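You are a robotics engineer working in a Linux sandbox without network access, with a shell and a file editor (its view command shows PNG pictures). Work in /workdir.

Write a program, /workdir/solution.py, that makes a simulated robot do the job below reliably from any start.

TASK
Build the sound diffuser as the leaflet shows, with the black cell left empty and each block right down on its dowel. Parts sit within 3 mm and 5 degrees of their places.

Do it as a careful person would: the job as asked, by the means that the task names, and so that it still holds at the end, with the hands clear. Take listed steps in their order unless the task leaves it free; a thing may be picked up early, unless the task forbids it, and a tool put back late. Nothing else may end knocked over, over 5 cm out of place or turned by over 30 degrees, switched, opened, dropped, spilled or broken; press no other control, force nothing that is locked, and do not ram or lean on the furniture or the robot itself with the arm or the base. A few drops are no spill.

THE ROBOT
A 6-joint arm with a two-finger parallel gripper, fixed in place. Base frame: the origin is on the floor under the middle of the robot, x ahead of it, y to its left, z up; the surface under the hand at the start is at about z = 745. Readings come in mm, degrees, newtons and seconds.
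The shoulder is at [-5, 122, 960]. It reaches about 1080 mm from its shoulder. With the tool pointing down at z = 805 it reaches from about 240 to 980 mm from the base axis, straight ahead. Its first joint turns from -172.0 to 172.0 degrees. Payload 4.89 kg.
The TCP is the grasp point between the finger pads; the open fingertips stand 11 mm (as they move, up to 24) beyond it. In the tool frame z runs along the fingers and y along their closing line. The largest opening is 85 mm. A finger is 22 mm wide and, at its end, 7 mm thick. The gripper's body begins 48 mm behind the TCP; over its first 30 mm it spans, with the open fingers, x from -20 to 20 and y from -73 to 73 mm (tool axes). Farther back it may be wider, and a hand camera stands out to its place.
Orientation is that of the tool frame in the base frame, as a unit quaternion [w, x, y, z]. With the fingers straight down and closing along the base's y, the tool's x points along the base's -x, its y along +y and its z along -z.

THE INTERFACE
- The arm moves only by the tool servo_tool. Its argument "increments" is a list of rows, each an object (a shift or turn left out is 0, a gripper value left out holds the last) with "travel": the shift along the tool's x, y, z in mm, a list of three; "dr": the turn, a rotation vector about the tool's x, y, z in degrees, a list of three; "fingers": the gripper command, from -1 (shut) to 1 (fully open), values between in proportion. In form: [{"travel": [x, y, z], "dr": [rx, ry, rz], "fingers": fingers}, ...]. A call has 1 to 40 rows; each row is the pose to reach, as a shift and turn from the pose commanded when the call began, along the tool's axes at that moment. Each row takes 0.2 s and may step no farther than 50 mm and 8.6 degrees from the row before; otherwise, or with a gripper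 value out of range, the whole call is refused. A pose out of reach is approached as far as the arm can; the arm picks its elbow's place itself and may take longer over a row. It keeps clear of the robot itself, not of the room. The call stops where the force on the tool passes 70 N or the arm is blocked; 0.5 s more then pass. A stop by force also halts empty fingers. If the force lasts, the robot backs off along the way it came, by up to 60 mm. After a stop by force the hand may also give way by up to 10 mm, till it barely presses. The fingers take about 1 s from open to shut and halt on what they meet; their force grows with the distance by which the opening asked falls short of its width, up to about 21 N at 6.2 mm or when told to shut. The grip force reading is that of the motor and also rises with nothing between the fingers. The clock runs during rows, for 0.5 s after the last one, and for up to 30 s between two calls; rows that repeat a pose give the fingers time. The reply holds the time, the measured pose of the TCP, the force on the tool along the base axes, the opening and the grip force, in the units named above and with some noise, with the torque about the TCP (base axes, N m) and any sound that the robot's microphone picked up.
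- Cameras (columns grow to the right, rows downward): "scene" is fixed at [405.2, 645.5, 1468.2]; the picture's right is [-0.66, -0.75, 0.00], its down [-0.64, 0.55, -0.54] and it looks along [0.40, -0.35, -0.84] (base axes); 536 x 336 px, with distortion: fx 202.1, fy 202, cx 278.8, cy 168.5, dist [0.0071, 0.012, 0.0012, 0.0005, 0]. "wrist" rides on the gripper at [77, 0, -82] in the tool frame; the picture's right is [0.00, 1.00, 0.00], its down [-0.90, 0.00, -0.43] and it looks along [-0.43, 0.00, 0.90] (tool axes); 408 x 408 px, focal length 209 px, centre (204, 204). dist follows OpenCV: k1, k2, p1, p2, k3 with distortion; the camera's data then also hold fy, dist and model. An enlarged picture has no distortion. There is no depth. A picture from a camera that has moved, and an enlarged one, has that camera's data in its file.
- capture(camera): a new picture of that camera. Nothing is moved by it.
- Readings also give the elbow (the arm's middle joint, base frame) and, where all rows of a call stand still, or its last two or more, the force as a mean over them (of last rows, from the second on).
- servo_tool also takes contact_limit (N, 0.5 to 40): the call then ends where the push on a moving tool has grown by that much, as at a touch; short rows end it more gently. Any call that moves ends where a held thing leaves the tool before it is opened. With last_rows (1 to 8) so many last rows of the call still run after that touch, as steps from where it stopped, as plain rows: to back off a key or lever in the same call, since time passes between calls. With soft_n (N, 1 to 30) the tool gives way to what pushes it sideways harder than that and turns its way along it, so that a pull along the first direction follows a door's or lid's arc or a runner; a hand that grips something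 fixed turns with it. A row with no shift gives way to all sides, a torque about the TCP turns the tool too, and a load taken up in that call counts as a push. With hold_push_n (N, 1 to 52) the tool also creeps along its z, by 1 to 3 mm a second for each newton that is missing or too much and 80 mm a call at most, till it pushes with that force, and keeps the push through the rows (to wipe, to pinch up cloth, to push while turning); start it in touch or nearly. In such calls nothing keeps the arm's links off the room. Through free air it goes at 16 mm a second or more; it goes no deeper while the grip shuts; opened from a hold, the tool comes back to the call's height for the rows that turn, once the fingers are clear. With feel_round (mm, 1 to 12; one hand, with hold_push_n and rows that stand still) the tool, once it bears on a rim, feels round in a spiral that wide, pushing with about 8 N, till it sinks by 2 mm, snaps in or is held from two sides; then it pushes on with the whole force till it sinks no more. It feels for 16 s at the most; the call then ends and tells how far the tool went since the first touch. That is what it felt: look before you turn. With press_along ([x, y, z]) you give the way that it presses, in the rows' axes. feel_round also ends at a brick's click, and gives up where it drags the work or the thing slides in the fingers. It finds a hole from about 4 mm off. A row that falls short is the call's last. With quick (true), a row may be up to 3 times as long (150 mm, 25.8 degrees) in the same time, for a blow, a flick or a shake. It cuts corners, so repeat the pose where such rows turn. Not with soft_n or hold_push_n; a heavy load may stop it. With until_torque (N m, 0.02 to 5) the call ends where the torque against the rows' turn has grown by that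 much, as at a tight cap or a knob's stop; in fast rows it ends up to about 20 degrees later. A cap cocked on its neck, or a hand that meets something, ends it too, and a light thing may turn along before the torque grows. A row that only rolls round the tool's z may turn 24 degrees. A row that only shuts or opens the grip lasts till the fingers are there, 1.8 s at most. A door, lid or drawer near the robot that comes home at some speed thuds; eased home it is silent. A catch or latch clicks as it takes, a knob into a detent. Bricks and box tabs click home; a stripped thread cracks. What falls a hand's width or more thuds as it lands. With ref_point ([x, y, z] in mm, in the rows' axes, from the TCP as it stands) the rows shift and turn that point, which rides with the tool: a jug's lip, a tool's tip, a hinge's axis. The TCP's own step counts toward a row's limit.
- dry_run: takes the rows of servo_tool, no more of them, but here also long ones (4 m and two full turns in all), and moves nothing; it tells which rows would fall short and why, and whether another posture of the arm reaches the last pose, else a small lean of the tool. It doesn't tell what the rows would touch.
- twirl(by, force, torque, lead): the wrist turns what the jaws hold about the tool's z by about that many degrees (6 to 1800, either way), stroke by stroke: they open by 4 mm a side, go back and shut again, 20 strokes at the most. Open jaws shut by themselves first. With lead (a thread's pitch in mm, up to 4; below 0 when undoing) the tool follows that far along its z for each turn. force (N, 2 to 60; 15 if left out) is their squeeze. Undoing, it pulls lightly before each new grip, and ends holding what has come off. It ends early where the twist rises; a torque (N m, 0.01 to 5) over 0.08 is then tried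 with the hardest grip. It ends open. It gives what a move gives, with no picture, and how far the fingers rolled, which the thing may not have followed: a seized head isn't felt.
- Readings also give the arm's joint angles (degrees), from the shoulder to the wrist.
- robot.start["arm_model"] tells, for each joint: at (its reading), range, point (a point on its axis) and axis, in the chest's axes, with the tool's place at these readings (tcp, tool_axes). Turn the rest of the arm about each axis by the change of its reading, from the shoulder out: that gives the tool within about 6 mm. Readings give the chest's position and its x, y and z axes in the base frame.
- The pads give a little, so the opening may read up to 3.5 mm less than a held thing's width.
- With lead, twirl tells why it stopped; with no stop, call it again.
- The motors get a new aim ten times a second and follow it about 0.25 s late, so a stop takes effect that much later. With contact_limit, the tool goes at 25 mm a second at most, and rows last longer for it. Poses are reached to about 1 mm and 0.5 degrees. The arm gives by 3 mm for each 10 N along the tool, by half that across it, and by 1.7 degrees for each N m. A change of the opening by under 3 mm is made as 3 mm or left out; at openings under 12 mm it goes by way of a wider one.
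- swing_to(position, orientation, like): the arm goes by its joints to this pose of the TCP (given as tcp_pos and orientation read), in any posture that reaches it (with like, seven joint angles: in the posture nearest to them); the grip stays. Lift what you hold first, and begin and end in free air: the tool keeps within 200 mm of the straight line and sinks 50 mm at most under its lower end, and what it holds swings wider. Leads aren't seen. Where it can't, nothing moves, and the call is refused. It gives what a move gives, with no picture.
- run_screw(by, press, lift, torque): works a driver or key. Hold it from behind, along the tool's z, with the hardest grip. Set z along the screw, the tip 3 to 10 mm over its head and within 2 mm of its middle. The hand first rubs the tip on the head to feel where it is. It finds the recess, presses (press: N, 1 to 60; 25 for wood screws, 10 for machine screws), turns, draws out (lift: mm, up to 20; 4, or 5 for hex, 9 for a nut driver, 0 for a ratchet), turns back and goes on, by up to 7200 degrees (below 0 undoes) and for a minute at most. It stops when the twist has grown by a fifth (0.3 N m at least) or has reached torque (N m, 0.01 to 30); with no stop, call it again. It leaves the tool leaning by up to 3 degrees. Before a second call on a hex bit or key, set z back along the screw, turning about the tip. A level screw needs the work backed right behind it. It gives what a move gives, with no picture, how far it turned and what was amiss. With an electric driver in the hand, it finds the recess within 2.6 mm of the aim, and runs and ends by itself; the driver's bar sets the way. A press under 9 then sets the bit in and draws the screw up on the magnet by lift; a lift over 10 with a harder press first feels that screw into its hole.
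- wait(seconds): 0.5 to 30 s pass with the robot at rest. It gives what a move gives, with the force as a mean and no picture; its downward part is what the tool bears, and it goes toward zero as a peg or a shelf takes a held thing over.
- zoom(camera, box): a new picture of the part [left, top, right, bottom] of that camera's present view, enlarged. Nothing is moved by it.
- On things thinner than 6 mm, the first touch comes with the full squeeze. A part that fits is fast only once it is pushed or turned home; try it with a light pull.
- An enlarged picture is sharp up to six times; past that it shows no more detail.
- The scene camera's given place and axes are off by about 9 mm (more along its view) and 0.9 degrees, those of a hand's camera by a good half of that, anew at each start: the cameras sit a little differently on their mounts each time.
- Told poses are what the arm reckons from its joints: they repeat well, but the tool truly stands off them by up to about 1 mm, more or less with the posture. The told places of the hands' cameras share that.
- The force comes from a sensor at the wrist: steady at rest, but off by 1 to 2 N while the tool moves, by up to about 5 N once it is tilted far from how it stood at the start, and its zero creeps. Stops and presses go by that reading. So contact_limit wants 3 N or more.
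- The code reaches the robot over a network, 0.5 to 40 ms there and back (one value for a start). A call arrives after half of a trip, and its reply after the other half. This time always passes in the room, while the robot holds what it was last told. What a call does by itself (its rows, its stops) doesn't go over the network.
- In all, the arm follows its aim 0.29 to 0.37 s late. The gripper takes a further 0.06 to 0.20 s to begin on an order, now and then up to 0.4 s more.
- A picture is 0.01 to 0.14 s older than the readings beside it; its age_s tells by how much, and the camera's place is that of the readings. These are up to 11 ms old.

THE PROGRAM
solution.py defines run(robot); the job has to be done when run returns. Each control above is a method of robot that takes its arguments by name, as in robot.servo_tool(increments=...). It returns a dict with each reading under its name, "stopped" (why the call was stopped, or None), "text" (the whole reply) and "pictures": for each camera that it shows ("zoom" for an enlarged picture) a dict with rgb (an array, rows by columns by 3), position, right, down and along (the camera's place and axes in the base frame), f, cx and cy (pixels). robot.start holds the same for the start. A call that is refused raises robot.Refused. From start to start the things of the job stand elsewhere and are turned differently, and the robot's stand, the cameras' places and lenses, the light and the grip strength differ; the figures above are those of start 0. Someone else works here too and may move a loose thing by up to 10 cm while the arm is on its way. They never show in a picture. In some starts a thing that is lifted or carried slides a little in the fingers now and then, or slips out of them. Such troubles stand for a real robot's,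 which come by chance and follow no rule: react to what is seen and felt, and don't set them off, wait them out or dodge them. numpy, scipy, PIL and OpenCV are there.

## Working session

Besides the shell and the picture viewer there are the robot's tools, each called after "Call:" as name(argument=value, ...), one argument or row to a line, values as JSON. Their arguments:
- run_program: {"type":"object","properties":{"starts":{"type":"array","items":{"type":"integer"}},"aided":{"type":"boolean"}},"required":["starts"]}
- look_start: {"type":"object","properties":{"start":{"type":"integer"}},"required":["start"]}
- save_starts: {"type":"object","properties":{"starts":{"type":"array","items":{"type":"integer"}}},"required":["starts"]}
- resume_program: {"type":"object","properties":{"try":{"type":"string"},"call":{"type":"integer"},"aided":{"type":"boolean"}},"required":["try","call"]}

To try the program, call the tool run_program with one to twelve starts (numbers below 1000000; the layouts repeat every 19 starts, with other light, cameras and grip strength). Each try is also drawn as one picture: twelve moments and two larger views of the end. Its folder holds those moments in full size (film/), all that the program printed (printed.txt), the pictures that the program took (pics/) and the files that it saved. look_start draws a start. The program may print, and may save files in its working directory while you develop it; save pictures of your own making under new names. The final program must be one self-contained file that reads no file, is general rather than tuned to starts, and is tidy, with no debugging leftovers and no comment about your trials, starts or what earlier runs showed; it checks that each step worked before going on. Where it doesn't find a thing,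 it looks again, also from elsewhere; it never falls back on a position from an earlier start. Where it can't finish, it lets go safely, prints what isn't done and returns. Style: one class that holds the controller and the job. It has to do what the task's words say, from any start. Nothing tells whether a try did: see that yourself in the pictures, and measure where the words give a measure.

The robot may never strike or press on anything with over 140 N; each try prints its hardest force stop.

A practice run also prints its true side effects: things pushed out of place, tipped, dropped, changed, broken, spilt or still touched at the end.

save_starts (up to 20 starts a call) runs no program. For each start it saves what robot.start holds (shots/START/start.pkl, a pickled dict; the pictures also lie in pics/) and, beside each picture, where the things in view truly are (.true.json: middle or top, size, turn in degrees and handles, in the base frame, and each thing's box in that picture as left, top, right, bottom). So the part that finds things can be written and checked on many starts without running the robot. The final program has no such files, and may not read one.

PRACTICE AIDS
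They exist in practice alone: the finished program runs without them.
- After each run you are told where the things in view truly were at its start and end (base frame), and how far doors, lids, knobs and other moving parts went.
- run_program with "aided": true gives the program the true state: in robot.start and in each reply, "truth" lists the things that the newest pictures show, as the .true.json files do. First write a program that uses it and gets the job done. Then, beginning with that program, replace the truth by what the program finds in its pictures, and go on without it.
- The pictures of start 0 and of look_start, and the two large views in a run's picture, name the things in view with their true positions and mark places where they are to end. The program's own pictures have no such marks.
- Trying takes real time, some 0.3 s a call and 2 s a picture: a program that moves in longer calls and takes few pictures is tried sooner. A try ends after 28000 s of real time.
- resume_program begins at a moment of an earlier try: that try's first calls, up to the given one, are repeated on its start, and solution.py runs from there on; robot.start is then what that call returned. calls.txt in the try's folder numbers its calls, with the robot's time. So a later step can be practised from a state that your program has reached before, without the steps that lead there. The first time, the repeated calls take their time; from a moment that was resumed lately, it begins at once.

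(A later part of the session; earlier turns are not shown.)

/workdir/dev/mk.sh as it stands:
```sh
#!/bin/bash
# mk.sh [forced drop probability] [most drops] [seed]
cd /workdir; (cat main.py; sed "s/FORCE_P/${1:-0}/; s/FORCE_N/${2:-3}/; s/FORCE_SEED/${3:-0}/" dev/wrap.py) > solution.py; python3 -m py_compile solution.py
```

```bash
cd /workdir; sed -n 960,1400p main.py
```

```text
            if not any(block is other for other in but):
                self.paint(cover, block_box(block.kind, block.pose), [block.kind])
        return cover

    def paint(self, cover, solid, kinds):
        view = cover.view
        camera = self.camera(view)
        to_way = np.linalg.inv(view.lens).T @ camera[:3, :3].T
        signs = np.array(list(itertools.product((-1, 1), repeat=3)))
        for frame, size in zip(*solid):
            pixels = self.project(view, transform(frame, signs * (size[:3] + 1.5)))[0]
            low, high = np.clip([pixels.min(0) / 2, pixels.max(0) / 2 + 2], 0, cover.depth.shape[::-1]).astype(int)
            part = np.s_[low[1]:high[1], low[0]:high[0]]
            rows, columns = 2 * np.mgrid[part] + 0.5
            ways = np.stack([columns, rows, np.ones_like(rows)], 2).reshape(-1, 3) @ to_way
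            depth = hits(camera[:3, 3], ways, (frame[None], size[None]), 1.5).reshape(rows.shape)
            cover.colours[part][depth < cover.depth[part] - 5] = False
            cover.colours[part][np.isfinite(depth) & (depth < cover.depth[part] + 5)] |= np.isin(range(4), kinds)
            cover.depth[part] = np.minimum(cover.depth[part], depth)

    @staticmethod
    def lines(view, blur):
        """For each of eight directions, how near each pixel is to an edge that runs that way."""
        if not view.lines:
            image, steps, peaks = np.sqrt(view.rgb + 10), [], []
            x, y = np.meshgrid(*[np.arange(-8, 9)] * 2)
            for angle in np.arange(8) * np.pi / 8:
                along, across = x * np.cos(angle) + y * np.sin(angle), y * np.cos(angle) - x * np.sin(angle)
                kernel = across * np.exp(-along ** 2 / 18 - across ** 2 / 1.6)
                step = np.linalg.norm(cv2.filter2D(image, -1, kernel / kernel[kernel > 0].sum()), axis=2)
                short, long = (np.uint8((abs(along) < 0.6) & (abs(across) < reach)) for reach in (1.5, 4.6))
                peaks.append(step >= cv2.dilate(step, short))
                steps.append(cv2.morphologyEx(step, cv2.MORPH_TOPHAT, long))
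            strongest = np.max(steps, axis=0) + 1e-6
            grain = np.median(strongest)
            view.lines[0] = np.float32(peaks * ramp(np.array(steps), 1.6 * grain + 0.03, 3.2 * grain + 0.08)
                                       * ramp(steps / strongest, 0.55, 0.8))
        if blur not in view.lines:
            view.lines[blur] = np.minimum(1, [cv2.GaussianBlur(image, (0, 0), blur) * blur * 2.9
                                              for image in view.lines[0]])
        return view.lines[blur]

    def rate(self, cover, frames, kind, slack):
        """How well a view bears out a block at each of the poses, give or take the slack.

        seen is the share of the block in sight. Of that, colour is the share that has the block's
        colour and edges the share of its edges that show; spill is where the colour runs on outside.
        """
        view, half = cover.view, half_size(kind)
        camera = self.camera(view)
        axes = camera[:3, :3].T @ frames[:, :3, :3]
        middle = (frames[:, :3, 3] - camera[:3, 3]) @ camera[:3, :3]
        eye = -(middle[:, None] @ axes)[:, 0]
        facing = np.maximum(abs(eye) - half, 0) / np.linalg.norm(eye, axis=1, keepdims=True)
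        corner = (axes * (np.sign(eye) * half)[:, None]).transpose(0, 2, 1)
        scale = view.lens[0, 0] / max(40.0, np.median(middle[:, 2]))
        limit = np.array(view.light.shape[::-1]) - 2

        def project(probes):
            points = (middle[:, None] + probes.reshape(-1, 3) @ corner) @ view.lens.T
            depth = np.maximum(points[..., 2], 1)
            return points[..., :2] / depth[..., None], depth

        def probe(pixels, depth):
            held = np.clip(pixels, 1, limit)
            u, v = np.rint(held[..., 0]).astype(int), np.rint(held[..., 1]).astype(int)
            shown = (held[..., 0] == pixels[..., 0]) & (held[..., 1] == pixels[..., 1])
            shown &= depth < cover.depth[v // 2, u // 2] + 6
            colour = view.colours[kind][v, u]
            fresh = colour * ~cover.colours[v // 2, u // 2, kind]
            return u, v, shown, np.maximum(colour, 0.55 * view.akin[kind][v, u]), fresh

        def shares(weights, shown, *values):
            weights = weights / (weights.sum(1, keepdims=True) + 1e-9) * shown
            seen = weights.sum(1)
            return [seen] + [(weights * value).sum(1) / (seen + 1e-9) for value in values]

        _, _, shown, colour, fresh = probe(*project(FACE_PROBES))
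        seen, colour, fresh = shares(np.repeat(facing / half, 9, axis=1), shown, colour, fresh)
        pixels, depth = project(EDGE_PROBES)
        along = np.repeat(pixels[:, 3::4] - pixels[:, ::4], 4, axis=1)
        length = np.hypot(along[..., 0], along[..., 1]) + 1e-9
        faces = np.repeat((facing > 0) @ (EDGE_PROBES[:, 0].T == 1).astype(int), 4, axis=1)
        u, v, shown, _, _ = probe(pixels, depth)
        way = np.rint(np.arctan2(along[..., 1], along[..., 0]) * 8 / np.pi).astype(int) % 8
        lines = self.lines(view, 1.5 ** round(np.log(max(1.0, slack * scale)) / np.log(1.5)))
        traced, edges = shares(length * np.array([0, 1, 0.5])[faces], shown, lines[way, v, u])
        normal = along[..., ::-1] * (1, -1) / length[..., None]
        outward = np.sign(np.einsum('npi,npi->np', normal, pixels - pixels.mean(1, keepdims=True)))
        _, _, shown, _, beyond = probe(pixels + normal * outward[..., None] * (3 + (1 + slack) * scale), depth)
        rounded, spill = shares(length * (faces == 1), shown, beyond)
        score = seen * (fresh - 2 * (1 - colour)) - rounded * spill + 2 * traced * (edges - 0.3)
        return SimpleNamespace(score=score, seen=seen, colour=colour, edges=edges, spill=spill)

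    def climb(self, covers, frames, kind, spread, keep=1):
        """The best pose near any of the given ones, by ever smaller changes of about the spread."""
        reach, shrink = max(spread[:3]), 1.0
        while True:
            slack = max(0.7, 0.6 * reach * shrink)
            scores = sum(self.rate(cover, frames.reshape(-1, 4, 4), kind, slack).score for cover in covers)
            if frames.ndim == 4:
                scores = scores.reshape(frames.shape[:2])
                frames, scores = frames[np.arange(len(frames)), scores.argmax(1)], scores.max(1)
            frames = frames[np.argsort(-scores)[:keep]]
            if reach * shrink < 0.5:
                return frames[0]
            steps = self.dice.normal(size=(len(frames), 12 * np.count_nonzero(spread), 6)) * spread * shrink
            steps[:, 0] = 0
            changes = poses(*np.hsplit(steps.reshape(-1, 6), 2)).reshape(*steps.shape[:2], 4, 4)
            frames, keep, shrink = frames[:, None] @ changes, (keep + 1) // 2, 0.7 * shrink

    def block_outline(self, view, frame, kind, screens):
        """A block's edges in sight: its silhouette and those between two faces."""
        half = half_size(kind) - 0.15
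        eye = transform(np.linalg.inv(frame), self.camera(view)[:3, 3])
        axes, edges = np.eye(3), []
        for i, j, k in ((0, 1, 2), (1, 2, 0), (2, 0, 1)):
            for a, b in itertools.product((-1, 1), repeat=2):
                middle = a * half[i] * axes[i] + b * half[j] * axes[j]
                sight = unit(eye - middle)
                facing = (a * sight[i], b * sight[j])
                if facing[0] * facing[1] < 0 or min(facing) > 0.2:
                    edges.append(self.edge(middle, axes[k], a * axes[i] + b * axes[j],
                                           2 * half[k] - 8, int(half[k] / 2)))
        return self.in_sight(view, frame, edges, screens)

    def locate(self, covers, frames, kind, spread, screens, keep=1):
        """The block that best explains the views, starting from the poses, and how well it does."""
        frame = self.climb(covers, frames, kind, np.where(np.array(spread) > 0.5, spread, 0.0), keep)
        frame, _ = self.fit([cover.view for cover in covers], frame,
                            lambda view, at: self.block_outline(view, at, kind, screens),
                            np.maximum(spread, 1e-3), [(reach, lambda view: view.rgb) for reach in (1.5, 1)])
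        ratings = [vars(self.rate(cover, frame[None], kind, 1.0)) for cover in covers]
        seen = np.array([rating['seen'][0] for rating in ratings]) + 1e-9
        match = SimpleNamespace(**{name: float(seen @ [rating[name][0] for rating in ratings] / seen.sum())
                                   for name in ratings[0]})
        match.pose = frame
        match.good = match.colour > 0.8 and match.edges - match.spill / 2 > 0.6 and match.spill < 0.33
        return match

    def spot_standing(self, view, kind):
        """Places on the table where both the foot and the top of a block show its colour."""
        step, count = 3.0, 400
        corner = self.board[:2, 3] - step * count / 2
        radius = np.hypot(*np.meshgrid(*[np.arange(-12, 13) * step] * 2))
        disc, ring = (np.float32(mask / mask.sum()) for mask in (radius < 20, (radius > 28) & (radius < 36)))
        flats = [self.flatten(view, view.colours[kind], self.table + height, corner, step, count)
                 .astype(np.float32) for height in (0, LENGTHS[kind])]
        filled = np.minimum(*(cv2.filter2D(flat, -1, disc) for flat in flats))
        score = filled - 0.6 * cv2.filter2D(np.minimum(*flats), -1, ring)
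        rows, columns = np.nonzero((score >= cv2.dilate(score, np.ones((9, 9)))) & (score > 0.45))
        order = np.argsort(-score[rows, columns])[:20]
        points = np.c_[corner + step * np.c_[columns, rows][order],
                       np.full(len(order), self.table + LENGTHS[kind] / 2)]
        return points[abs(transform(np.linalg.inv(self.board), points)[:, :2]).max(1, initial=0) > RIM_OUTER + 12]

    def blur_of(self, view, frame):
        """The length on the table that a pixel spans at a pose."""
        way = self.camera(view)[:3, 3] - frame[:3, 3]
        return way @ way / max(way[2], 1.0) / view.lens[0, 0]

    def laid_flat(self, kind, frame):
        """The pose with a face right on the table, if it is nearly so, and which of its axes is upright."""
        upright = abs(frame[2, :3]) > np.cos(np.radians(3))
        if upright.any():
            drop = self.table + half_size(kind) @ upright - frame[2, 3]
            tilt = np.cross(frame[:3, :3] @ (upright * frame[2, :3]), UP)
            if abs(drop) < 2.5:
                return nudged(frame, np.r_[UP * drop, np.degrees(tilt)]), upright
        return frame, None

    def forget(self, block):
        self.loose = [other for other in self.loose if other is not block]

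    def see_blocks(self, view):
        """Brings the list of loose blocks up to date with what the view shows."""
        eye = self.camera(view)[:2, 3]
        for block in sorted(self.loose, key=lambda block: np.linalg.norm(block.pose[:2, 3] - eye)):
            self.review(view, block)
        cover = self.cover(view)
        guesses = [(point, kind) for kind in range(len(LENGTHS)) for point in self.spot_standing(view, kind)]
        for point, kind in sorted(guesses, key=lambda guess: np.linalg.norm(guess[0][:2] - eye)):
            frames, known = pose(point) @ YAWS, self.obstacles()
            first = self.rate(cover, frames, kind, 3.0)
            if self.blur_of(view, frames[0]) > MOST_BLUR or first.seen.max() < 0.5 or first.score.max() < 0.1:
                continue
            match = self.locate([cover], frames, kind, (4, 4, 0, 0, 0, 7), known, 4)
            box = block_box(kind, match.pose)
            if match.good and match.seen > 0.6 and gap(box, known) > -7:
                doubt = self.blur_of(view, match.pose) / match.seen ** 2 / match.edges ** 4
                self.loose.append(SimpleNamespace(kind=kind, pose=match.pose, view=view, doubt=doubt))
                self.find_hole([view], self.loose[-1])
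                self.paint(cover, box, [kind])

    def review(self, view, block):
        """Measures a known block anew, or forgets it if the view shows that it isn't there."""
        cover = self.cover(view, [block])
        blur = self.blur_of(view, block.pose)
        if blur > MOST_BLUR or self.rate(cover, block.pose[None], block.kind, 2.0).seen[0] < 0.45:
            return
        frame, upright = self.laid_flat(block.kind, block.pose)
        frames, spread = frame[None], (0.5, 0.5, 0.5, 1, 1, 1)
        if upright is not None:
            frames = frame @ poses(np.zeros((9, 3)), np.arange(-40, 41, 10)[:, None] * upright)
            spread = np.r_[4 * ~upright, 7 * upright]
        match = self.locate([cover], frames, block.kind, spread, self.obstacles([block]), 4)
        if match.colour * match.edges > 0.45 and match.spill < 0.4 and match.seen > 0.3:
            doubt = blur / match.seen ** 2 / match.edges ** 4
            if doubt < 1.3 * block.doubt or np.linalg.norm((match.pose - block.pose)[:3, 3]) > 3 + doubt:
                block.pose, block.doubt, block.view = match.pose, doubt, view
                self.find_hole([view], block)
        elif match.seen > 0.6 and (match.colour < 0.5 or blur / match.seen ** 4 < block.doubt):
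            self.forget(block)

    def find_hole(self, views, block):
        """Turns a block's pose end for end if its hole is at the other end. Tells whether the views tell."""
        x, y = np.meshgrid(*[np.arange(-16.0, 17)] * 2)
        radius = np.hypot(x, y)
        screens, votes = self.obstacles([block]), 0.0
        for view, end in itertools.product(views, (-1, 1)):
            face = transform(block.pose, np.stack([x, y, np.full_like(x, end * LENGTHS[block.kind] / 2)], 2))
            way = self.camera(view)[:3, 3] - face[16, 16]
            sharpness = end * way @ block.pose[:3, 2] * view.lens[0, 0] / (way @ way)
            if sharpness < 0.3 or not self.visible(view, face[6::10, 6::10].reshape(-1, 3), screens).all():
                continue
            light = sample(view.light, self.project(view, face)[0])
            spots = (cv2.GaussianBlur(light, (0, 0), 1.2) - cv2.GaussianBlur(light, (0, 0), 3.0)) ** 2
            middle, ring = np.sqrt([spots[radius < 5.5].mean(), spots[abs(radius - 10.5) < 1.5].mean()])
            if middle > 0.02 + 1.8 * ring:
                votes += 2 * end * sharpness
            elif sharpness > 0.6 and middle < 0.04:
                votes -= end * sharpness
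        if votes > 0:
            block.pose = block.pose @ pose(turn=(180, 0, 0))
        return votes != 0

    def inspect_end(self, block):
        """Looks as squarely as it can at an end of a fallen block, to tell which end has the hole."""
        screens, options = self.obstacles([block]), []
        for end, aside, lean, height in itertools.product((-1, 1), (0, -40, 40), (35, 18, 0), (140, 200)):
            normal = end * block.pose[:3, 2]
            face = block.pose[:3, 3] + normal * LENGTHS[block.kind] / 2
            goal = self.vantage(face, height, bearing(-normal) + aside - bearing(face - self.arm.base), lean)
            if goal is None:
                continue
            eye = (goal @ self.mount)[:3, 3]
            facing, afar = unit(eye - face) @ normal, np.linalg.norm((eye - self.board[:3, 3])[:2])
            if facing > 0.3 and afar < 480 and hits(eye, (face - eye)[None], screens, 10.0)[0] > 1:
                options.append((facing - afar / 1500, face, goal))
        for _, face, goal in sorted(options, key=lambda option: -option[0])[:12]:
            if self.travel(goal, WIDE) and self.find_hole([self.look(face, 80)], block):
                return

    def likely_places(self, covers, kind, around):
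        """Points in the air where every view shows a kind's colour, and how likely a block is at each."""
        level = np.arange(-240, 241, 8.0)
        points = np.stack(np.meshgrid(around[0] + level, around[1] + level,
                                      self.table + np.arange(18, 135, 9.0)), 3).reshape(-1, 3)
        least, lump, count = np.ones(len(points)), np.zeros(len(points)), np.zeros(len(points))
        for cover in covers:
            view = cover.view
            pixels, depth = self.project(view, points)
            colour = cv2.resize(np.float32(view.colours[kind]), cover.depth.shape[::-1], interpolation=cv2.INTER_AREA)
            fresh = colour * ~cover.colours[..., kind]
            scale = view.lens[0, 0] / np.median(depth) / 2
            inner, outer = ((int(size * scale) | 1,) * 2 for size in (16, 130))
            held = np.clip(pixels // 2, 0, np.array(colour.shape[::-1]) - 1)
            u, v = held.astype(int).T
            shown = (held == pixels // 2).all(1) & (depth < cover.depth[v, u] + 15)
            least = np.where(shown, np.minimum(least, cv2.blur(colour, inner)[v, u]), least)
            lump += shown * (cv2.blur(fresh, inner) - 1.5 * cv2.blur(fresh, outer))[v, u]
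            count += shown
        keep = (count >= 2) & (least > 0.6)
        points, weights = points[keep], np.maximum(lump / len(covers), 0)[keep] ** 3
        weights += 0.01 * (abs(transform(np.linalg.inv(self.board), points)[:, :2]).max(1, initial=0) < RIM_OUTER)
        for frame, size in zip(*joined([self.solid_boxes(), self.loose_boxes()])):
            weights[(abs(transform(np.linalg.inv(frame), points)) < size[:3] + 11).all(1)] = 0
        return points, weights

    def find_fallen(self, views, kind, around):
        """Looks in the views for an unknown block of a kind, however it lies. Returns its pose, or None."""
        covers = [self.cover(view) for view in views]
        points, weights = self.likely_places(covers, kind, around)
        known, solid = self.obstacles(), joined([self.solid_boxes(), self.loose_boxes()])
        level = poses(np.zeros((3, 3)), 90 * np.eye(3))
        count, best = 4000, None
        for attempt in range(9 if weights.sum() > 0.05 else 0):
            frames = poses(np.zeros((3 * count, 3)), self.dice.uniform(0, 180, (3 * count, 1)) * UP)
            frames[:count] = frames[:count] @ level[self.dice.integers(3, size=count)]
            frames[count:, :3, :3] = Rotation.from_quat(self.dice.normal(size=(2 * count, 4))).as_matrix()
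            frames[:, :3, 3] = (self.dice.choice(points, len(frames), p=weights / weights.sum())
                                + self.dice.uniform(-4, 4, (len(frames), 3)))
            if best is not None:
                frames[:3] = best.pose @ level
            match = self.locate(covers, frames, kind, (5, 5, 5, 10, 10, 10), known, 64)
            box = block_box(kind, match.pose)
            support = min(gap(box, solid), lowest(box) - self.table)
            if match.good and match.seen > 0.3 and match.edges > 0.68 and -5 < support < 19:
                best = match if best is None or match.score > best.score else best
            else:
                weights[np.linalg.norm(points - match.pose[:3, 3], axis=1) < 25] *= 0.4
            if best is not None and attempt >= 2:
                return best.pose
        return None

    def missing(self):
        """The kinds of the blocks that the map calls for and that are neither set nor known."""
        wanted = Counter(self.pattern.values()) - Counter(self.placed.values())
        return sorted((wanted - Counter(block.kind for block in self.loose)).elements())

    def beside_board(self, x, y):
        """A point on the table, so far to the board's right and toward the leaflet."""
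        return self.board[:3, 3] + self.leaflet[:3, :3] @ (x, y, 0)

    def survey(self):
        """Looks over the table round the board until no block is missing."""
        places = [(-230, 0, 340, 0), (0, -120, 340, 0), (230, 0, 340, 0), (330, -170, 330, 0),
                  (-330, -170, 330, 0), (-200, 100, 350, 50), (200, 100, 350, -50), (0, -260, 330, 0),
                  (-450, 30, 370, 0), (450, 30, 370, 0), (0, 60, 300, 90)]
        views = []
        for x, y, height, turn in places:
            if (len(views) < 3 or self.missing()) and self.visit(self.beside_board(x, y), height, turn):
                views.append(self.look())
                self.see_blocks(views[-1])
                self.note_spots(views[-1])
        self.measure_card(views)
        for view in views:
            if self.missing():
                self.see_blocks(view)

    def note_spots(self, view):
        """Notes places near the board where the view shows bare table."""
        patch = np.array([(x, y, 0) for x in range(-45, 46, 15) for y in range(-45, 46, 15)])
        screens = self.obstacles()
        for x, y in itertools.product(range(-360, 361, 40), repeat=2):
            spot = transform(self.board, (x, y, 0))
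            if any(np.linalg.norm(spot - known) < 20 for known in self.spots):
                continue
            pixels = self.project(view, spot + patch)[0]
            if (sample(view.neutral, pixels).min() > 0.5 and np.ptp(sample(view.light, pixels)) < 0.45
                    and self.visible(view, spot + patch, screens).all()):
                self.spots.append(spot)

    # ---------------------------------------------------------------- when something has changed

    def look_round(self, point, height):
        """Looks at a place from several sides and takes note of all that is there."""
        point = np.r_[point[:2], self.table + 20]
        views = self.views_of(point, 240, [(-110, -15, height), (-20, 25, height - 30),
                                           (20, -10, height), (110, -15, height)])
        near_board = np.linalg.norm(point - self.board[:3, 3]) < 260
        if len(views) < 2 or (near_board and not self.check_board(views, 3.0) and not self.regain_board()):
            return
        for view in views:
            self.see_blocks(view)
        self.find_missing(views, point)
        if near_board and not self.missing():
            for cell in list(self.placed):
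                self.check_turn(views, cell)
        for view in views:
            self.note_spots(view)

    def find_missing(self, views, point):
        """Finds what it can of the missing blocks. One that is right down in an open cell counts as set."""
        for kind in self.missing():
            frame = self.find_fallen(views, kind, point)
            if frame is None:
                continue
            block = SimpleNamespace(kind=kind, pose=frame, view=None, doubt=0.5)
            self.loose.append(block)
            if not self.find_hole(views, block):
                self.inspect_end(block)
            for cell in self.open_cells(kind):
                if is_at(block.pose, self.seat(cell, kind)):
                    self.forget(block)
                    self.placed[cell] = kind

    def check_turn(self, views, cell):
        """Counts a set block as loose again if it has room to spin on its dowel and has done so."""
        kind = self.placed[cell]
        seat = self.seat(cell, kind)
        turned = block_box(kind, seat @ pose(turn=(0, 0, 12)))
        if gap(turned, joined([self.placed_boxes(cell), self.rim_boxes()])) < 0:
            return
        match = self.locate([self.cover(view, but_cell=cell) for view in views], seat @ YAWS, kind,
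                            (1, 1, 0.5, 0, 0, 7), self.solid_boxes(cell), 4)
        if match.good and not is_at(match.pose, seat):
            del self.placed[cell]
            self.loose.append(SimpleNamespace(kind=kind, pose=match.pose, view=None, doubt=0.5))

    def search(self):
        """Looks where something went amiss, and farther afield while a block is missing."""
        near, self.amiss = self.amiss, None
        self.back_off()
        self.look_round(near, 240)
        places = [self.beside_board(x, y) for x in (-380, -190, 0, 190, 380) for y in (-210, 0)]
        for place in [near] + sorted(places, key=lambda place: np.linalg.norm(place - near)):
            if self.missing():
                self.look_round(place, 320)

    # ---------------------------------------------------------------- planning grips

    def room_beside(self, cell, kind, placed):
        """How deep the fingers can reach beside a block in the cell, for each of the two closing lines."""
        depths = []
        for way in ((1, 0), (0, 1)):
            tops = []
            for side in (-1, 1):
                other = (cell[0] + side * way[0], cell[1] + side * way[1])
                tops.append(PLATE_TOP + LENGTHS[placed[other]] if other in placed else RIM_TOP)
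            depths.append(PLATE_TOP + LENGTHS[kind] - max(tops))
        return depths

    def open_cells(self, kind):
        return [cell for cell, wanted in self.pattern.items() if wanted == kind and cell not in self.placed]

    def next_cell(self):
        """An open cell of the earliest step, chosen so that the step's other cells keep room for the fingers."""
        def merit(order):
            placed, best, free = dict(self.placed), [], 0
            for cell in order:
                depths = self.room_beside(cell, kind, placed)
                best.append(min(max(depths), 35))
                free += min(depths) > 10
                placed[cell] = kind
            return min(best), sum(best), free

        for kind in range(len(LENGTHS)):
            if self.open_cells(kind):
                return max(itertools.islice(itertools.permutations(self.open_cells(kind)), 5040), key=merit)[0]
        return None

    def entry_height(self, cell):
        """How far above its seat a block clears the dowel and the blocks round the cell."""
        near = [LENGTHS[kind] for other, kind in self.placed.items()
                if abs(np.subtract(other, cell)).max() <= 1]
        return max(near + [DOWEL_TOP - PLATE_TOP])

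    def set_downs(self, load, target, above, least_room):
        """The target in those of its quarter turns in which the hand can set the load there, the best first."""
        obstacles, options = self.obstacles(), []
```

```bash
cd /workdir; sed -n 1400,1814p main.py
```

```text
        obstacles, options = self.obstacles(), []
        now = self.posture(self.aim, 0)
        for frame in target @ QUARTERS:
            tool = frame @ np.linalg.inv(load.grip)
            path = [shifted(tool, UP * rise) for rise in (0, above / 2, above)]
            room = min(self.clearance(path, RELEASE, obstacles), self.clearance(path[:1], WIDTH, obstacles))
            if room >= least_room:
                spin = abs(self.posture(tool).heading - now.heading) if now else 0
                options.append((spin - 40 * min(room, 6), frame))
        return [frame for _, frame in sorted(options, key=lambda option: option[0])]

    def seatings(self, load, cell, least_room=1.8):
        return self.set_downs(load, self.seat(cell, load.kind), self.entry_height(cell) + HOVER, least_room)

    def parkings(self, load, lying):
        """Poses on free spots of the table in which the load can be left, standing or lying."""
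        others = [block.pose[:2, 3] for block in self.loose]
        scored = []
        for spot in self.spots:
            near = min([np.linalg.norm(spot[:2] - other) for other in others] + [125])
            edge = abs(transform(np.linalg.inv(self.board), spot)[:2]).max() - RIM_OUTER
            card = transform(np.linalg.inv(self.leaflet), spot)[1]
            reach = np.linalg.norm((spot - self.arm.base)[:2])
            if near > 80 and edge > 55 and card < -90 and 420 < reach < 900:
                scored.append((np.linalg.norm((spot - self.tool[:3, 3])[:2]) - 8 * near - 4 * min(edge, 110), spot))
        rest = pose(UP * WIDTH / 2, (0, -90, 0)) if lying else pose(UP * LENGTHS[load.kind] / 2)
        for _, spot in sorted(scored, key=lambda item: item[0])[:12]:
            for turn in (0, 70, -70, 180) if lying else (0, 45):
                target = pose(spot, (0, 0, bearing(spot - self.arm.base) + turn)) @ rest
                yield from self.set_downs(load, target, 70, 3.0)[:1]

    def suits(self, load, purpose):
        """Whether a grip will do for a purpose: a cell to fill, or to leave the block standing or lying."""
        if purpose in (STAND, LIE):
            return next(self.parkings(load, purpose == LIE), None) is not None
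        return bool(self.seatings(load, purpose))

    def plan_grasp(self, blocks, purpose, without=()):
        """The best way to take one of the blocks with a grip that suits the purpose."""
        now, options = self.posture(self.aim, 0), []
        most_lean = MOST_TILT if purpose in (STAND, LIE) else 30
        for block in blocks:
            obstacles = self.obstacles([block, *without])
            for load, frame in itertools.product(grips(block.kind), block.pose @ QUARTERS):
                tool = frame @ load.tool
                later = abs(abs(load.lean) - 90 * (purpose == LIE))
                joints = self.posture(tool) if later <= most_lean else None
                if joints is None:
                    continue
                tilt = np.degrees(np.arccos(min(1.0, -tool[2, 2])))
                cost = 1.5 * np.hypot(tilt, later) - 0.6 * load.hold + 3.5 * max(0, 22 - load.hold)
                cost += 0.2 * np.linalg.norm((tool - frame)[:2, 3]) + max(0, abs(joints.roll) - 120) / 10
                cost += abs(joints.heading - now.heading) / 25 if now else 0
                cost += 40 * sum(np.linalg.norm(difference(tool, failed)) < 15 for failed in self.failures)
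                options.append(SimpleNamespace(block=block, load=load, tool=tool, purpose=purpose,
                                               obstacles=obstacles, cost=cost))
        best, suited = None, {}
        for grasp in sorted(options, key=lambda option: option.cost):
            if best and best.cost <= grasp.cost:
                break
            if suited.get(id(grasp.load), True) and self.plan_approach(grasp):
                if id(grasp.load) not in suited:
                    suited[id(grasp.load)] = self.suits(grasp.load, purpose)
                if suited[id(grasp.load)] and (best is None or grasp.cost < best.cost):
                    best = grasp
        return best

    def plan_approach(self, grasp):
        """Adds the way in, the opening and the way up to a grasp. Tells whether there is room for them."""
        tool, obstacles = grasp.tool, grasp.obstacles
        if self.clearance([tool], WIDTH, obstacles) < 1.5:
            return False
        box = block_box(grasp.block.kind, grasp.block.pose)
        back = next(by for by in range(40, 200, 5)
                    if gap(finger_boxes(tool @ pose((0, 0, -by)), 0), box, 30) > 24)
        path = [tool @ pose((0, 0, -back * share)) for share in np.linspace(0, 1, 5)]
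        for opening, wanted in ((WIDE, 4), (53.0, 4), (47.0, 1.5)):
            room = self.clearance(path, opening, obstacles)
            if room >= wanted:
                grasp.opening, grasp.above, grasp.lift = opening, path[-1], self.plan_lift(grasp)
                grasp.cost += 0.6 * (WIDE - opening) + 3 * max(0, 6 - room)
                return grasp.lift is not None
        return False

    def plan_lift(self, grasp):
        """Poses that take a gripped block up clear of the others, straight or toward the robot."""
        tool, load, obstacles = grasp.tool, grasp.load, grasp.obstacles
        rise = max(20, self.table + CEILING - lowest(block_box(load.kind, tool @ load.grip)))
        first = shifted(tool, UP * 8)
        touching = min(1.0, self.clearance([tool], WIDTH, obstacles, load)) - 0.3
        for top in (self.within_reach(shifted(tool, UP * rise)), first @ pose((0, 0, -rise / max(0.5, -tool[2, 2])))):
            if top is not None:
                path = [first] + self.leg(first, top, 25, False)
                if (self.clearance(path, WIDTH, obstacles, None, 12.0) > 1.0
                        and self.clearance(path, WIDTH, obstacles, load, 12.0) > touching):
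                    return first, top
        return None

    def plan_parking(self, blocks, without=()):
        return self.plan_grasp(blocks, STAND, without) or self.plan_grasp(blocks, LIE, without)

    def plan_clearing(self, block):
        """A way to take away a neighbour that keeps the hand from the block."""
        def distance(other):
            return np.linalg.norm((other.pose - block.pose)[:2, 3])

        near = sorted((other for other in self.loose if other is not block and distance(other) < 190), key=distance)
        if not near or not self.plan_parking([block], near):
            return None
        near.sort(key=lambda other: not self.plan_parking([block], [other]))
        return first_of(self.plan_parking([other]) for other in near)

    def pinches(self, block, obstacles):
        """Tool poses, each with an opening, that get the fingers round a block, squarely or not."""
        box, middle = block_box(block.kind, block.pose), block.pose[:3, 3]
        outward = bearing(middle - self.arm.base)
        for below, lean, turn in itertools.product((14, 7, 0), (0, 15, 30, 40), range(-90, 91, 10)):
            pad = np.r_[middle[:2], 2 * middle[2] - lowest(box) - below]
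            tool = tool_pose(pad, outward + turn, lean) @ pose((0, 0, 10 - fingertip(WIDTH)))
            if self.clearance([tool], WIDTH, obstacles) < 1.5:
                continue
            path = [tool @ pose((0, 0, -back)) for back in range(0, 61, 15)]
            for opening in (WIDE, 72.0, OPEN):
                if gap(joined(finger_boxes(frame, opening) for frame in path), box) > 3.5:
                    if self.clearance(path, opening, obstacles) > 2:
                        yield tool, opening
                    break

    def plan_drag(self, block):
        """A way to drag a block that has no proper grip over the table to where it has one."""
        box, obstacles = block_box(block.kind, block.pose), self.obstacles([block])
        pinches = list(self.pinches(block, obstacles)) if lowest(box) < self.table + 10 else []
        table = cv2.convexHull(np.float32([point[:2] for point in self.spots + [block.pose[:3, 3]]]))
        touching, shares = min(3.0, gap(box, obstacles)) - 0.5, np.linspace(0.1, 1, 7)
        inward = bearing(self.arm.base - block.pose[:3, 3])
        for length, turn in itertools.product((60, 110, 170), sorted(range(-180, 180, 30), key=abs)):
            way = transform(pose(turn=(0, 0, inward + turn)), (length, 0, 0))
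            moved = SimpleNamespace(kind=block.kind, pose=shifted(block.pose, way))
            swept = joined(block_box(block.kind, shifted(block.pose, way * share)) for share in shares)
            if cv2.pointPolygonTest(table, moved.pose[:2, 3].tolist(), False) < 0 or gap(swept, obstacles) < touching:
                continue
            drag = first_of(
                SimpleNamespace(purpose=DRAG, block=block, tool=tool, opening=opening, way=way)
                for tool, opening in pinches
                if self.clearance([shifted(tool, way * share) for share in shares], opening, obstacles) > 2)
            if drag and self.plan_parking([moved], [block]):
                return drag
        return None

    def plan_move(self, blocks):
        """A way to get one of the blocks to a free spot, or else to make room for that."""
        return (self.plan_parking(blocks) or first_of(map(self.plan_clearing, blocks))
                or first_of(map(self.plan_drag, blocks)))

    def plan_step(self, cell):
        """The next step toward filling the cell: first what lies on the board or too near, then its block."""
        kind = self.pattern[cell]
        over_board = boxes(self.board, (-RIM_INNER, RIM_INNER, -RIM_INNER, RIM_INNER, 0, 300))
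        blocks = [block for block in self.loose if gap(block_box(block.kind, block.pose), over_board) < 3]
        if blocks:
            return self.plan_move(blocks)
        if not any(self.suits(load, cell) for load in grips(kind) if load.lean == 0):
            seat = self.seat(cell, kind)
            blocks = [block for block in self.loose if np.linalg.norm((block.pose - seat)[:2, 3]) < 120]
        wanted = [block for block in self.loose if block.kind == kind]
        return self.plan_grasp(wanted, cell) or self.plan_move(blocks or wanted)

    # ---------------------------------------------------------------- handling a block

    def approach(self, grasp):
        """Goes to the block, looking at it on the way and from close by. Returns the grasp as it is now."""
        block, close = grasp.block, None
        middle = block.pose[:3, 3]
        if self.visit(middle, 170, self.posture(grasp.tool).heading - bearing(middle - self.arm.base)):
            view = self.look()
            self.see_blocks(view)
            self.note_spots(view)
        for _ in range(4):
            grasp = self.plan_grasp([other for other in self.loose if other is block], grasp.purpose)
            if grasp is None:
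                break
            if close and np.linalg.norm(difference(grasp.above, self.aim) * (1, 1, 0.3, 1, 1, 1)) < 12:
                return grasp
            if grasp.opening < self.opening - 3:
                self.set_fingers(grasp.opening)
            if self.travel(grasp.above):
                block.doubt, close = np.inf, self.look()
                self.see_blocks(close)
            if close is None or block.view is not close:
                self.failures.append(grasp.tool)
                self.forget(block)
        if self.missing():
            self.amiss = middle
        return None

    def pick(self, grasp):
        """Takes the block and lifts it. Tells whether it is held."""
        if abs(self.opening - grasp.opening) > 3:
            self.set_fingers(grasp.opening)
        path = self.leg(self.aim, grasp.above, 5, False) + self.leg(grasp.above, grasp.tool, 5, False)
        if self.servo(path, touch=6.0):
            self.set_fingers(0)
            if self.gripping():
                self.forget(grasp.block)
                self.held = self.gripped(grasp)
                self.servo(self.leg(self.aim, grasp.lift[0], 5, False) + self.leg(*grasp.lift, 26))
                return self.still_held()
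            self.set_fingers(grasp.opening)
        self.line(grasp.above)
        self.failures.append(grasp.tool)
        self.forget(grasp.block)
        self.amiss = grasp.block.pose[:3, 3]
        return False

    def gripping(self):
        return abs(self.opening - WIDTH) < 4

    def gripped(self, grasp):
        """The load as it sits in the hand: the pads have squared it up and centred it."""
        expected = grasp.load.grip
        error = difference(np.linalg.inv(self.tool) @ grasp.tool @ expected, expected)
        return SimpleNamespace(kind=grasp.load.kind, grip=nudged(expected, error * (1, 0, 1, 0, 1, 0)),
                               origin=grasp.tool @ expected)

    def still_held(self):
        if self.held and not self.gripping():
            self.held, self.amiss = None, self.tool[:3, 3]
        return self.held is not None

    def check_grip(self, least_change=0.0):
        """Looks at how the block sits in the fingers now. Tells whether that has changed."""
        load = self.held
        view = self.look((self.tool @ load.grip + self.tool)[:3, 3] / 2, 66)
        view.fingers = joined([])
        slides = np.array([(x, 0, z, 0, turn, 0) for x in range(-8, 9) for z in range(-3, 23)
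                           for turn in np.arange(-12, 13, 1.5)])
        same, slid = (self.locate([self.cover(view)], view.tool @ poses(*np.hsplit(moves, 2)) @ load.grip, load.kind,
                                  (1.5, 0.3, 1.5, 0.2, 1.5, 0.2), joined([]), 8)
                      for moves in (np.zeros((1, 6)), slides))
        match = slid if slid.edges > same.edges + 0.1 and slid.score > same.score else same
        grip = np.linalg.inv(view.tool) @ match.pose
        changed = match.edges > 0.4 and np.linalg.norm(difference(grip, load.grip)) > least_change
        if changed:
            load.grip = grip
        return changed

    def hold_over(self, target, rise):
        """Carries the held block to a pose above the target. Tells whether it is there."""
        arrived = self.travel(shifted(target, UP * rise) @ np.linalg.inv(self.held.grip))
        if not (self.still_held() and arrived):
            return False
        self.check_grip()
        return True

    def lower(self, target, clear, asides):
        """Lowers the held block until it rests on the target, trying it a little aside where it catches."""
        load = self.held

        def height():
            return (self.tool @ load.grip - target)[2, 3]

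        start = clear
        for _ in range(len(asides) + 2):
            top, bottom = (shifted(target, (*asides[0], rise)) @ np.linalg.inv(load.grip) for rise in (start, -4))
            touched = not self.servo(self.leg(self.aim, top, 5, False)
                                     + self.leg(top, bottom, max(2.5, start / 28), False), touch=5.0)
            if not self.still_held():
                return False
            slid = not (touched and height() < 2) and self.check_grip(2.0)
            if touched and height() < 2:
                return True
            start, asides = (clear, asides) if slid else (height() + 3, asides[1:])
            if not len(asides):
                break
            self.line(shifted(self.aim, UP * (start - height())))
        self.line(shifted(self.aim, UP * max(10, clear + HOVER - height())))
        return False

    def let_go(self):
        self.held = None
        self.set_fingers(RELEASE)
        self.rise_by(70)

    def back_off(self):
        """Raises the hand above all blocks."""
        rise = self.table + CEILING + 10 - lowest(hand_boxes(self.aim, self.opening))
        if rise > 0:
            self.rise_by(rise)

    def insert(self, cell):
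        """Sets the held block down on the cell's dowel, and checks that it sits there."""
        load, entry = self.held, self.entry_height(cell)
        seatings = self.seatings(load, cell, 0.6)
        if not seatings or not self.hold_over(seatings[0], entry + HOVER):
            return
        on_board = np.linalg.inv(self.board) @ seatings[0]
        if not self.check_board([self.look()], 0.5):
            self.amiss = self.board[:3, 3]
            return
        seat = self.board @ on_board
        if self.clearance([seat @ np.linalg.inv(load.grip)], WIDTH, self.obstacles(), None, 10.0) < 0:
            return
        if self.lower(seat, entry + 6, 0.8 * np.array(ASIDES)):
            self.let_go()
            if self.is_seated(cell):
                self.placed[cell] = load.kind
                return
        self.amiss = seat[:3, 3]

    def is_seated(self, cell):
        kind = self.pattern[cell]
        seat = self.seat(cell, kind)
        match = self.locate([self.cover(self.look())], seat[None], kind, (1, 1, 1, 0, 0, 2), self.obstacles())
        return match.colour > 0.7 and match.edges > 0.4 and is_at(match.pose, seat)

    def park(self, purpose):
        """Leaves the held block on a free spot of the table, or failing that where it was taken."""
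        load = self.held
        targets = [] if purpose == LIE else list(itertools.islice(self.parkings(load, False), 0, 6, 2))
        if not targets:
            lying = list(itertools.islice(self.parkings(load, True), 16))
            handy = (target for target in lying if self.plan_grasp([SimpleNamespace(kind=load.kind, pose=target)], STAND))
            targets = list(itertools.islice(handy, 2)) + lying[:2]
        for target in targets + [load.origin]:
            if self.held and self.hold_over(target, HOVER + 5) and self.lower(target, 10, [(0, 0)]):
                self.loose.append(SimpleNamespace(kind=load.kind, pose=target, view=None, doubt=np.inf))
                self.let_go()

    def move_block(self, grasp):
        """Takes a block to its cell, or to a free spot if that is the purpose or it doesn't go in."""
        grasp = self.approach(grasp)
        if grasp and self.pick(grasp):
            if grasp.purpose in CELLS:
                self.insert(grasp.purpose)
            if self.held:
                self.park(grasp.purpose)

    def drag(self, plan):
        """Pinches a block and draws it along the table, as far as it goes easily."""
        if (self.travel(plan.tool @ pose((0, 0, -60)), plan.opening)
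                and self.line(plan.tool, 5, touch=6.0)):
            self.set_fingers(0)
            if self.opening > 20:
                self.line(shifted(self.aim, plan.way + 2 * UP), 5, touch=10.0)
            self.set_fingers(plan.opening)
        self.forget(plan.block)
        self.amiss = self.tool[:3, 3]

    def give_up(self):
        """Puts down whatever is in the hand and takes the hand away."""
        if self.still_held():
            self.line(shifted(self.aim, UP * (self.table - self.aim[2, 3])), 5, touch=5.0)
            self.let_go()
        self.back_off()

    # ---------------------------------------------------------------- the job

    def prepare(self):
        """Finds the board, the map and the blocks. Returns what went wrong, or None."""
        if not self.find_board():
            return 'the board was not found'
        reading = self.find_leaflet()
        if reading is None:
            return "the leaflet's map could not be read"
        if not self.calibrate():
            return 'the board could not be measured'
        self.leaflet, miss = self.leaflet_pose(reading)
        if miss > 5:
            return 'the leaflet could not be measured'
        self.survey()
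        return None

    def build(self):
        """Does the job. Returns what isn't done, or None."""
        fault = self.prepare()
        if fault:
            return fault
        setbacks = most_placed = 0
        while setbacks < 12:
            if self.amiss is not None:
                self.search()
            cell = self.next_cell()
            if cell is None:
                self.look_round(self.board[:3, 3], 280)
                if self.next_cell() is None:
                    return None
                continue
            plan = self.plan_step(cell)
            if plan is None:
                self.amiss = self.seat(cell, 0)[:3, 3]
                setbacks += 3
            elif plan.purpose == DRAG:
                self.drag(plan)
            else:
                self.move_block(plan)
            if self.held:
                break
            setbacks = 0 if len(self.placed) > most_placed else setbacks + 1
            most_placed = max(most_placed, len(self.placed))
        unset = [f'{len(self.open_cells(kind))} {name}' for kind, name in enumerate(NAMES) if self.open_cells(kind)]
        return 'blocks still to be set: ' + ', '.join(unset)

    def work(self):
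        """Builds the diffuser, or stops safely, and says which."""
        try:
            undone = self.build()
        except self.robot.Refused as refusal:
            undone = f'a call was refused after {len(self.placed)} blocks ({refusal})'
        print(f'Not done: {undone}.' if undone else 'The diffuser is built.')
        if undone:
            self.give_up()


def run(robot):
    DiffuserBuilder(robot).work()
```

```bash
cd /workdir; nproc; dev/mk.sh 0.15 2 1; cat dev/ev.sh; cd dev; (OMP_NUM_THREADS=1 timeout 900 python3 mc.py 160 > /tmp/mc.txt 2>&1 &)
```

```text
2
#!/bin/bash
# events of note in a run's log
grep -E "FORCED|left the tool|FLIP|find_fallen|look_round|park|drag|inspect_end|plan_move|regain|travel|GONE|lower.*False|is_seated.*False|check_board.*False|approach.*None|pick.*False|plan_step.*None|give_up|Error|card_left|survey|tilt [1-9][0-9]+$" $1/log.txt | sed -E 's/ +/ /g; s/cpu 0\.[0-9]//' | cut -c1-${2:-210}
```

Call:
run_program(
  starts=[7,8,5,9],
  aided=true,
)

```text
start 7: the program ran to its end; ended at 740 s after 358 calls; force stops 0; side effects: none; picture: runs/013_start7/film.png
truly, at the start (base frame, mm): diffuser board middle [758.0, 303.0, 759.0], turned -91.0 degrees; short diffuser block middle [595.0, 418.0, 760.0], turned -29.0 degrees; short diffuser block middle [574.0, 209.0, 760.0], turned -119.0 degrees; medium diffuser block middle [729.0, 452.0, 771.0], turned -47.0 degrees; short diffuser block middle [704.0, 151.0, 760.0], turned -69.0 degrees; long diffuser block middle [804.0, 439.0, 782.0], turned -105.0 degrees; short diffuser block middle [810.0, 166.0, 760.0], turned 97.0 degrees; long diffuser block middle [644.0, 497.0, 782.0], turned -93.0 degrees; medium diffuser block middle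 [486.0, 125.0, 771.0], turned 47.0 degrees; medium diffuser block middle [723.0, 548.0, 771.0], turned -86.0 degrees; longest diffuser block middle [699.0, 50.0, 793.0], turned -97.0 degrees; medium diffuser block middle [791.0, 528.0, 771.0], turned 91.0 degrees; longest diffuser block middle [781.0, 98.0, 793.0], turned -95.0 degrees; long diffuser block middle [645.0, 588.0, 782.0], turned -142.0 degrees; long diffuser block middle [519.0, 25.0, 782.0], turned -179.0 degrees; longest diffuser block middle [783.0, 609.0, 793.0], turned -101.0 degrees
truly, at the end (base frame, mm): diffuser board middle [758.0, 303.0, 759.0], turned -91.0 degrees; short diffuser block middle [819.0, 282.0, 775.0], turned -90.0 degrees; short diffuser block middle [738.0, 324.0, 775.0], turned -91.0 degrees; medium diffuser block middle [779.0, 283.0, 786.0], turned 0.0 degrees; short diffuser block middle [697.0, 324.0, 775.0], turned -91.0 degrees; long diffuser block middle [738.0, 365.0, 797.0], turned -90.0 degrees; short diffuser block middle [820.0, 364.0, 775.0], turned 90.0 degrees; long diffuser block middle [819.0, 323.0, 797.0], turned 179.0 degrees; medium diffuser block middle [696.0, 283.0, 786.0], turned 89.0 degrees; medium diffuser block middle [778.0, 241.0, 786.0], turned 180.0 degrees; longest diffuser block middle [778.0, 323.0, 808.0], turned -1.0 degrees; medium diffuser block middle [819.0, 241.0, 786.0], turned 180.0 degrees; longest diffuser block middle [737.0, 283.0, 808.0], turned -90.0 degrees; long diffuser block middle [696.0, 242.0, 797.0], turned 180.0 degrees; long diffuser block middle [737.0, 242.0, 797.0], turned -91.0 degrees; longest diffuser block middle [779.0, 365.0, 808.0], turned 180.0 degrees
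The diffuser is built.

start 8: the program ran to its end; ended at 673 s after 319 calls; force stops 0; side effects: none; picture: runs/013_start8/film.png
truly, at the start (base frame, mm): diffuser board middle [594.0, 254.0, 759.0], turned -4.0 degrees; short diffuser block middle [539.0, 432.0, 760.0], turned 101.0 degrees; short diffuser block middle [649.0, 83.0, 760.0], turned -110.0 degrees; medium diffuser block middle [819.0, 373.0, 771.0], turned -122.0 degrees; short diffuser block middle [840.0, 199.0, 760.0], turned -85.0 degrees; long diffuser block middle [739.0, 347.0, 782.0], turned -89.0 degrees; short diffuser block middle [768.0, 168.0, 760.0], turned 86.0 degrees; long diffuser block middle [619.0, 497.0, 782.0], turned -66.0 degrees; medium diffuser block middle [565.0, 65.0, 771.0], turned -107.0 degrees; medium diffuser block middle [709.0, 522.0, 771.0], turned -93.0 degrees; longest diffuser block middle [721.0, 16.0, 793.0], turned -102.0 degrees; medium diffuser block middle [789.0, 513.0, 771.0], turned -111.0 degrees; longest diffuser block middle [854.0, -4.0, 793.0], turned -86.0 degrees; long diffuser block middle [652.0, 614.0, 782.0], turned -114.0 degrees; long diffuser block middle [653.0, -53.0, 782.0], turned 118.0 degrees; longest diffuser block middle [815.0, 592.0, 793.0], turned 178.0 degrees
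truly, at the end (base frame, mm): diffuser board middle [595.0, 254.0, 759.0], turned -4.0 degrees; short diffuser block middle [573.0, 235.0, 775.0], turned 176.0 degrees; short diffuser block middle [537.0, 320.0, 775.0], turned -94.0 degrees; medium diffuser block middle [661.0, 311.0, 786.0], turned 176.0 degrees; short diffuser block middle [620.0, 314.0, 775.0], turned 176.0 degrees; long diffuser block middle [651.0, 188.0, 797.0], turned -4.0 degrees; short diffuser block middle [569.0, 194.0, 775.0], turned 86.0 degrees; long diffuser block middle [532.0, 239.0, 797.0], turned -94.0 degrees; medium diffuser block middle [617.0, 273.0, 786.0], turned 176.0 degrees; medium diffuser block middle [610.0, 191.0, 786.0], turned -94.0 degrees; longest diffuser block middle [535.0, 279.0, 808.0], turned -4.0 degrees; medium diffuser block middle [657.0, 270.0, 786.0], turned -4.0 degrees; longest diffuser block middle [614.0, 232.0, 808.0], turned -4.0 degrees; long diffuser block middle [654.0, 230.0, 797.0], turned 176.0 degrees; long diffuser block middle [579.0, 317.0, 797.0], turned 86.0 degrees; longest diffuser block middle [576.0, 276.0, 808.0], turned 86.0 degrees
The diffuser is built.

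start 5: the program ran to its end; ended at 661 s after 308 calls; force stops 0; side effects: none; picture: runs/013_start5/film.png
truly, at the start (base frame, mm): diffuser board middle [758.0, -118.0, 759.0], turned -166.0 degrees; short diffuser block middle [860.0, -274.0, 760.0], turned 66.0 degrees; short diffuser block middle [845.0, 61.0, 760.0], turned 102.0 degrees; medium diffuser block middle [703.0, -279.0, 771.0], turned 75.0 degrees; short diffuser block middle [717.0, 56.0, 760.0], turned 90.0 degrees; long diffuser block middle [635.0, -271.0, 782.0], turned 91.0 degrees; short diffuser block middle [634.0, 54.0, 760.0], turned 91.0 degrees; long diffuser block middle [848.0, -353.0, 782.0], turned 119.0 degrees; medium diffuser block middle [1005.0, 85.0, 771.0], turned 6.0 degrees; medium diffuser block middle [771.0, -313.0, 771.0], turned 91.0 degrees; longest diffuser block middle [755.0, 120.0, 793.0], turned 72.0 degrees; medium diffuser block middle [700.0, -376.0, 771.0], turned 90.0 degrees; longest diffuser block middle [666.0, 151.0, 793.0], turned -55.0 degrees; long diffuser block middle [891.0, -441.0, 782.0], turned 120.0 degrees; long diffuser block middle [738.0, 205.0, 782.0], turned -138.0 degrees; longest diffuser block middle [596.0, -375.0, 793.0], turned -78.0 degrees
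truly, at the end (base frame, mm): diffuser board middle [758.0, -118.0, 759.0], turned -166.0 degrees; short diffuser block middle [832.0, -164.0, 775.0], turned 103.0 degrees; short diffuser block middle [752.0, -183.0, 775.0], turned 13.0 degrees; medium diffuser block middle [742.0, -143.0, 786.0], turned 103.0 degrees; short diffuser block middle [764.0, -54.0, 775.0], turned 103.0 degrees; long diffuser block middle [693.0, -113.0, 797.0], turned -166.0 degrees; short diffuser block middle [773.0, -94.0, 775.0], turned 103.0 degrees; long diffuser block middle [684.0, -73.0, 797.0], turned 103.0 degrees; medium diffuser block middle [724.0, -63.0, 786.0], turned 103.0 degrees; medium diffuser block middle [712.0, -192.0, 786.0], turned 14.0 degrees; longest diffuser block middle [783.0, -134.0, 808.0], turned 104.0 degrees; medium diffuser block middle [703.0, -152.0, 786.0], turned -166.0 degrees; longest diffuser block middle [822.0, -124.0, 808.0], turned 14.0 degrees; long diffuser block middle [813.0, -84.0, 797.0], turned 103.0 degrees; long diffuser block middle [792.0, -173.0, 797.0], turned -167.0 degrees; longest diffuser block middle [733.0, -103.0, 808.0], turned -167.0 degrees
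The diffuser is built.

start 9: the program ran to its end; ended at 525 s after 263 calls; force stops 0; side effects: none; picture: runs/013_start9/film.png
truly, at the start (base frame, mm): diffuser board middle [614.0, 322.0, 759.0], turned -94.0 degrees; short diffuser block middle [567.0, 475.0, 760.0], turned 62.0 degrees; short diffuser block middle [596.0, 178.0, 760.0], turned -71.0 degrees; medium diffuser block middle [668.0, 466.0, 771.0], turned -99.0 degrees; short diffuser block middle [665.0, 120.0, 760.0], turned -56.0 degrees; long diffuser block middle [731.0, 488.0, 782.0], turned -102.0 degrees; short diffuser block middle [750.0, 132.0, 760.0], turned -88.0 degrees; long diffuser block middle [586.0, 549.0, 782.0], turned -82.0 degrees; medium diffuser block middle [542.0, 37.0, 771.0], turned -73.0 degrees; medium diffuser block middle [672.0, 552.0, 771.0], turned -100.0 degrees; longest diffuser block middle [528.0, 175.0, 793.0], turned -9.0 degrees; medium diffuser block middle [738.0, 586.0, 771.0], turned -84.0 degrees; longest diffuser block middle [850.0, 160.0, 793.0], turned -75.0 degrees; long diffuser block middle [568.0, 640.0, 782.0], turned 67.0 degrees; long diffuser block middle [464.0, 31.0, 782.0], turned -132.0 degrees; longest diffuser block middle [694.0, 660.0, 793.0], turned -30.0 degrees
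truly, at the end (base frame, mm): diffuser board middle [614.0, 321.0, 759.0], turned -94.0 degrees; short diffuser block middle [680.0, 378.0, 775.0], turned 86.0 degrees; short diffuser block middle [554.0, 346.0, 775.0], turned -94.0 degrees; medium diffuser block middle [551.0, 306.0, 786.0], turned 176.0 degrees; short diffuser block middle [594.0, 343.0, 775.0], turned -94.0 degrees; long diffuser block middle [589.0, 262.0, 797.0], turned -4.0 degrees; short diffuser block middle [673.0, 296.0, 775.0], turned -94.0 degrees; long diffuser block middle [547.0, 265.0, 797.0], turned -94.0 degrees; medium diffuser block middle [671.0, 255.0, 786.0], turned -4.0 degrees; medium diffuser block middle [633.0, 299.0, 786.0], turned 176.0 degrees; longest diffuser block middle [592.0, 302.0, 808.0], turned -94.0 degrees; medium diffuser block middle [629.0, 258.0, 786.0], turned -4.0 degrees; longest diffuser block middle [635.0, 340.0, 808.0], turned -4.0 degrees; long diffuser block middle [676.0, 337.0, 797.0], turned 86.0 degrees; long diffuser block middle [597.0, 384.0, 797.0], turned -94.0 degrees; longest diffuser block middle [639.0, 381.0, 808.0], turned -4.0 degrees
The diffuser is built.
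```

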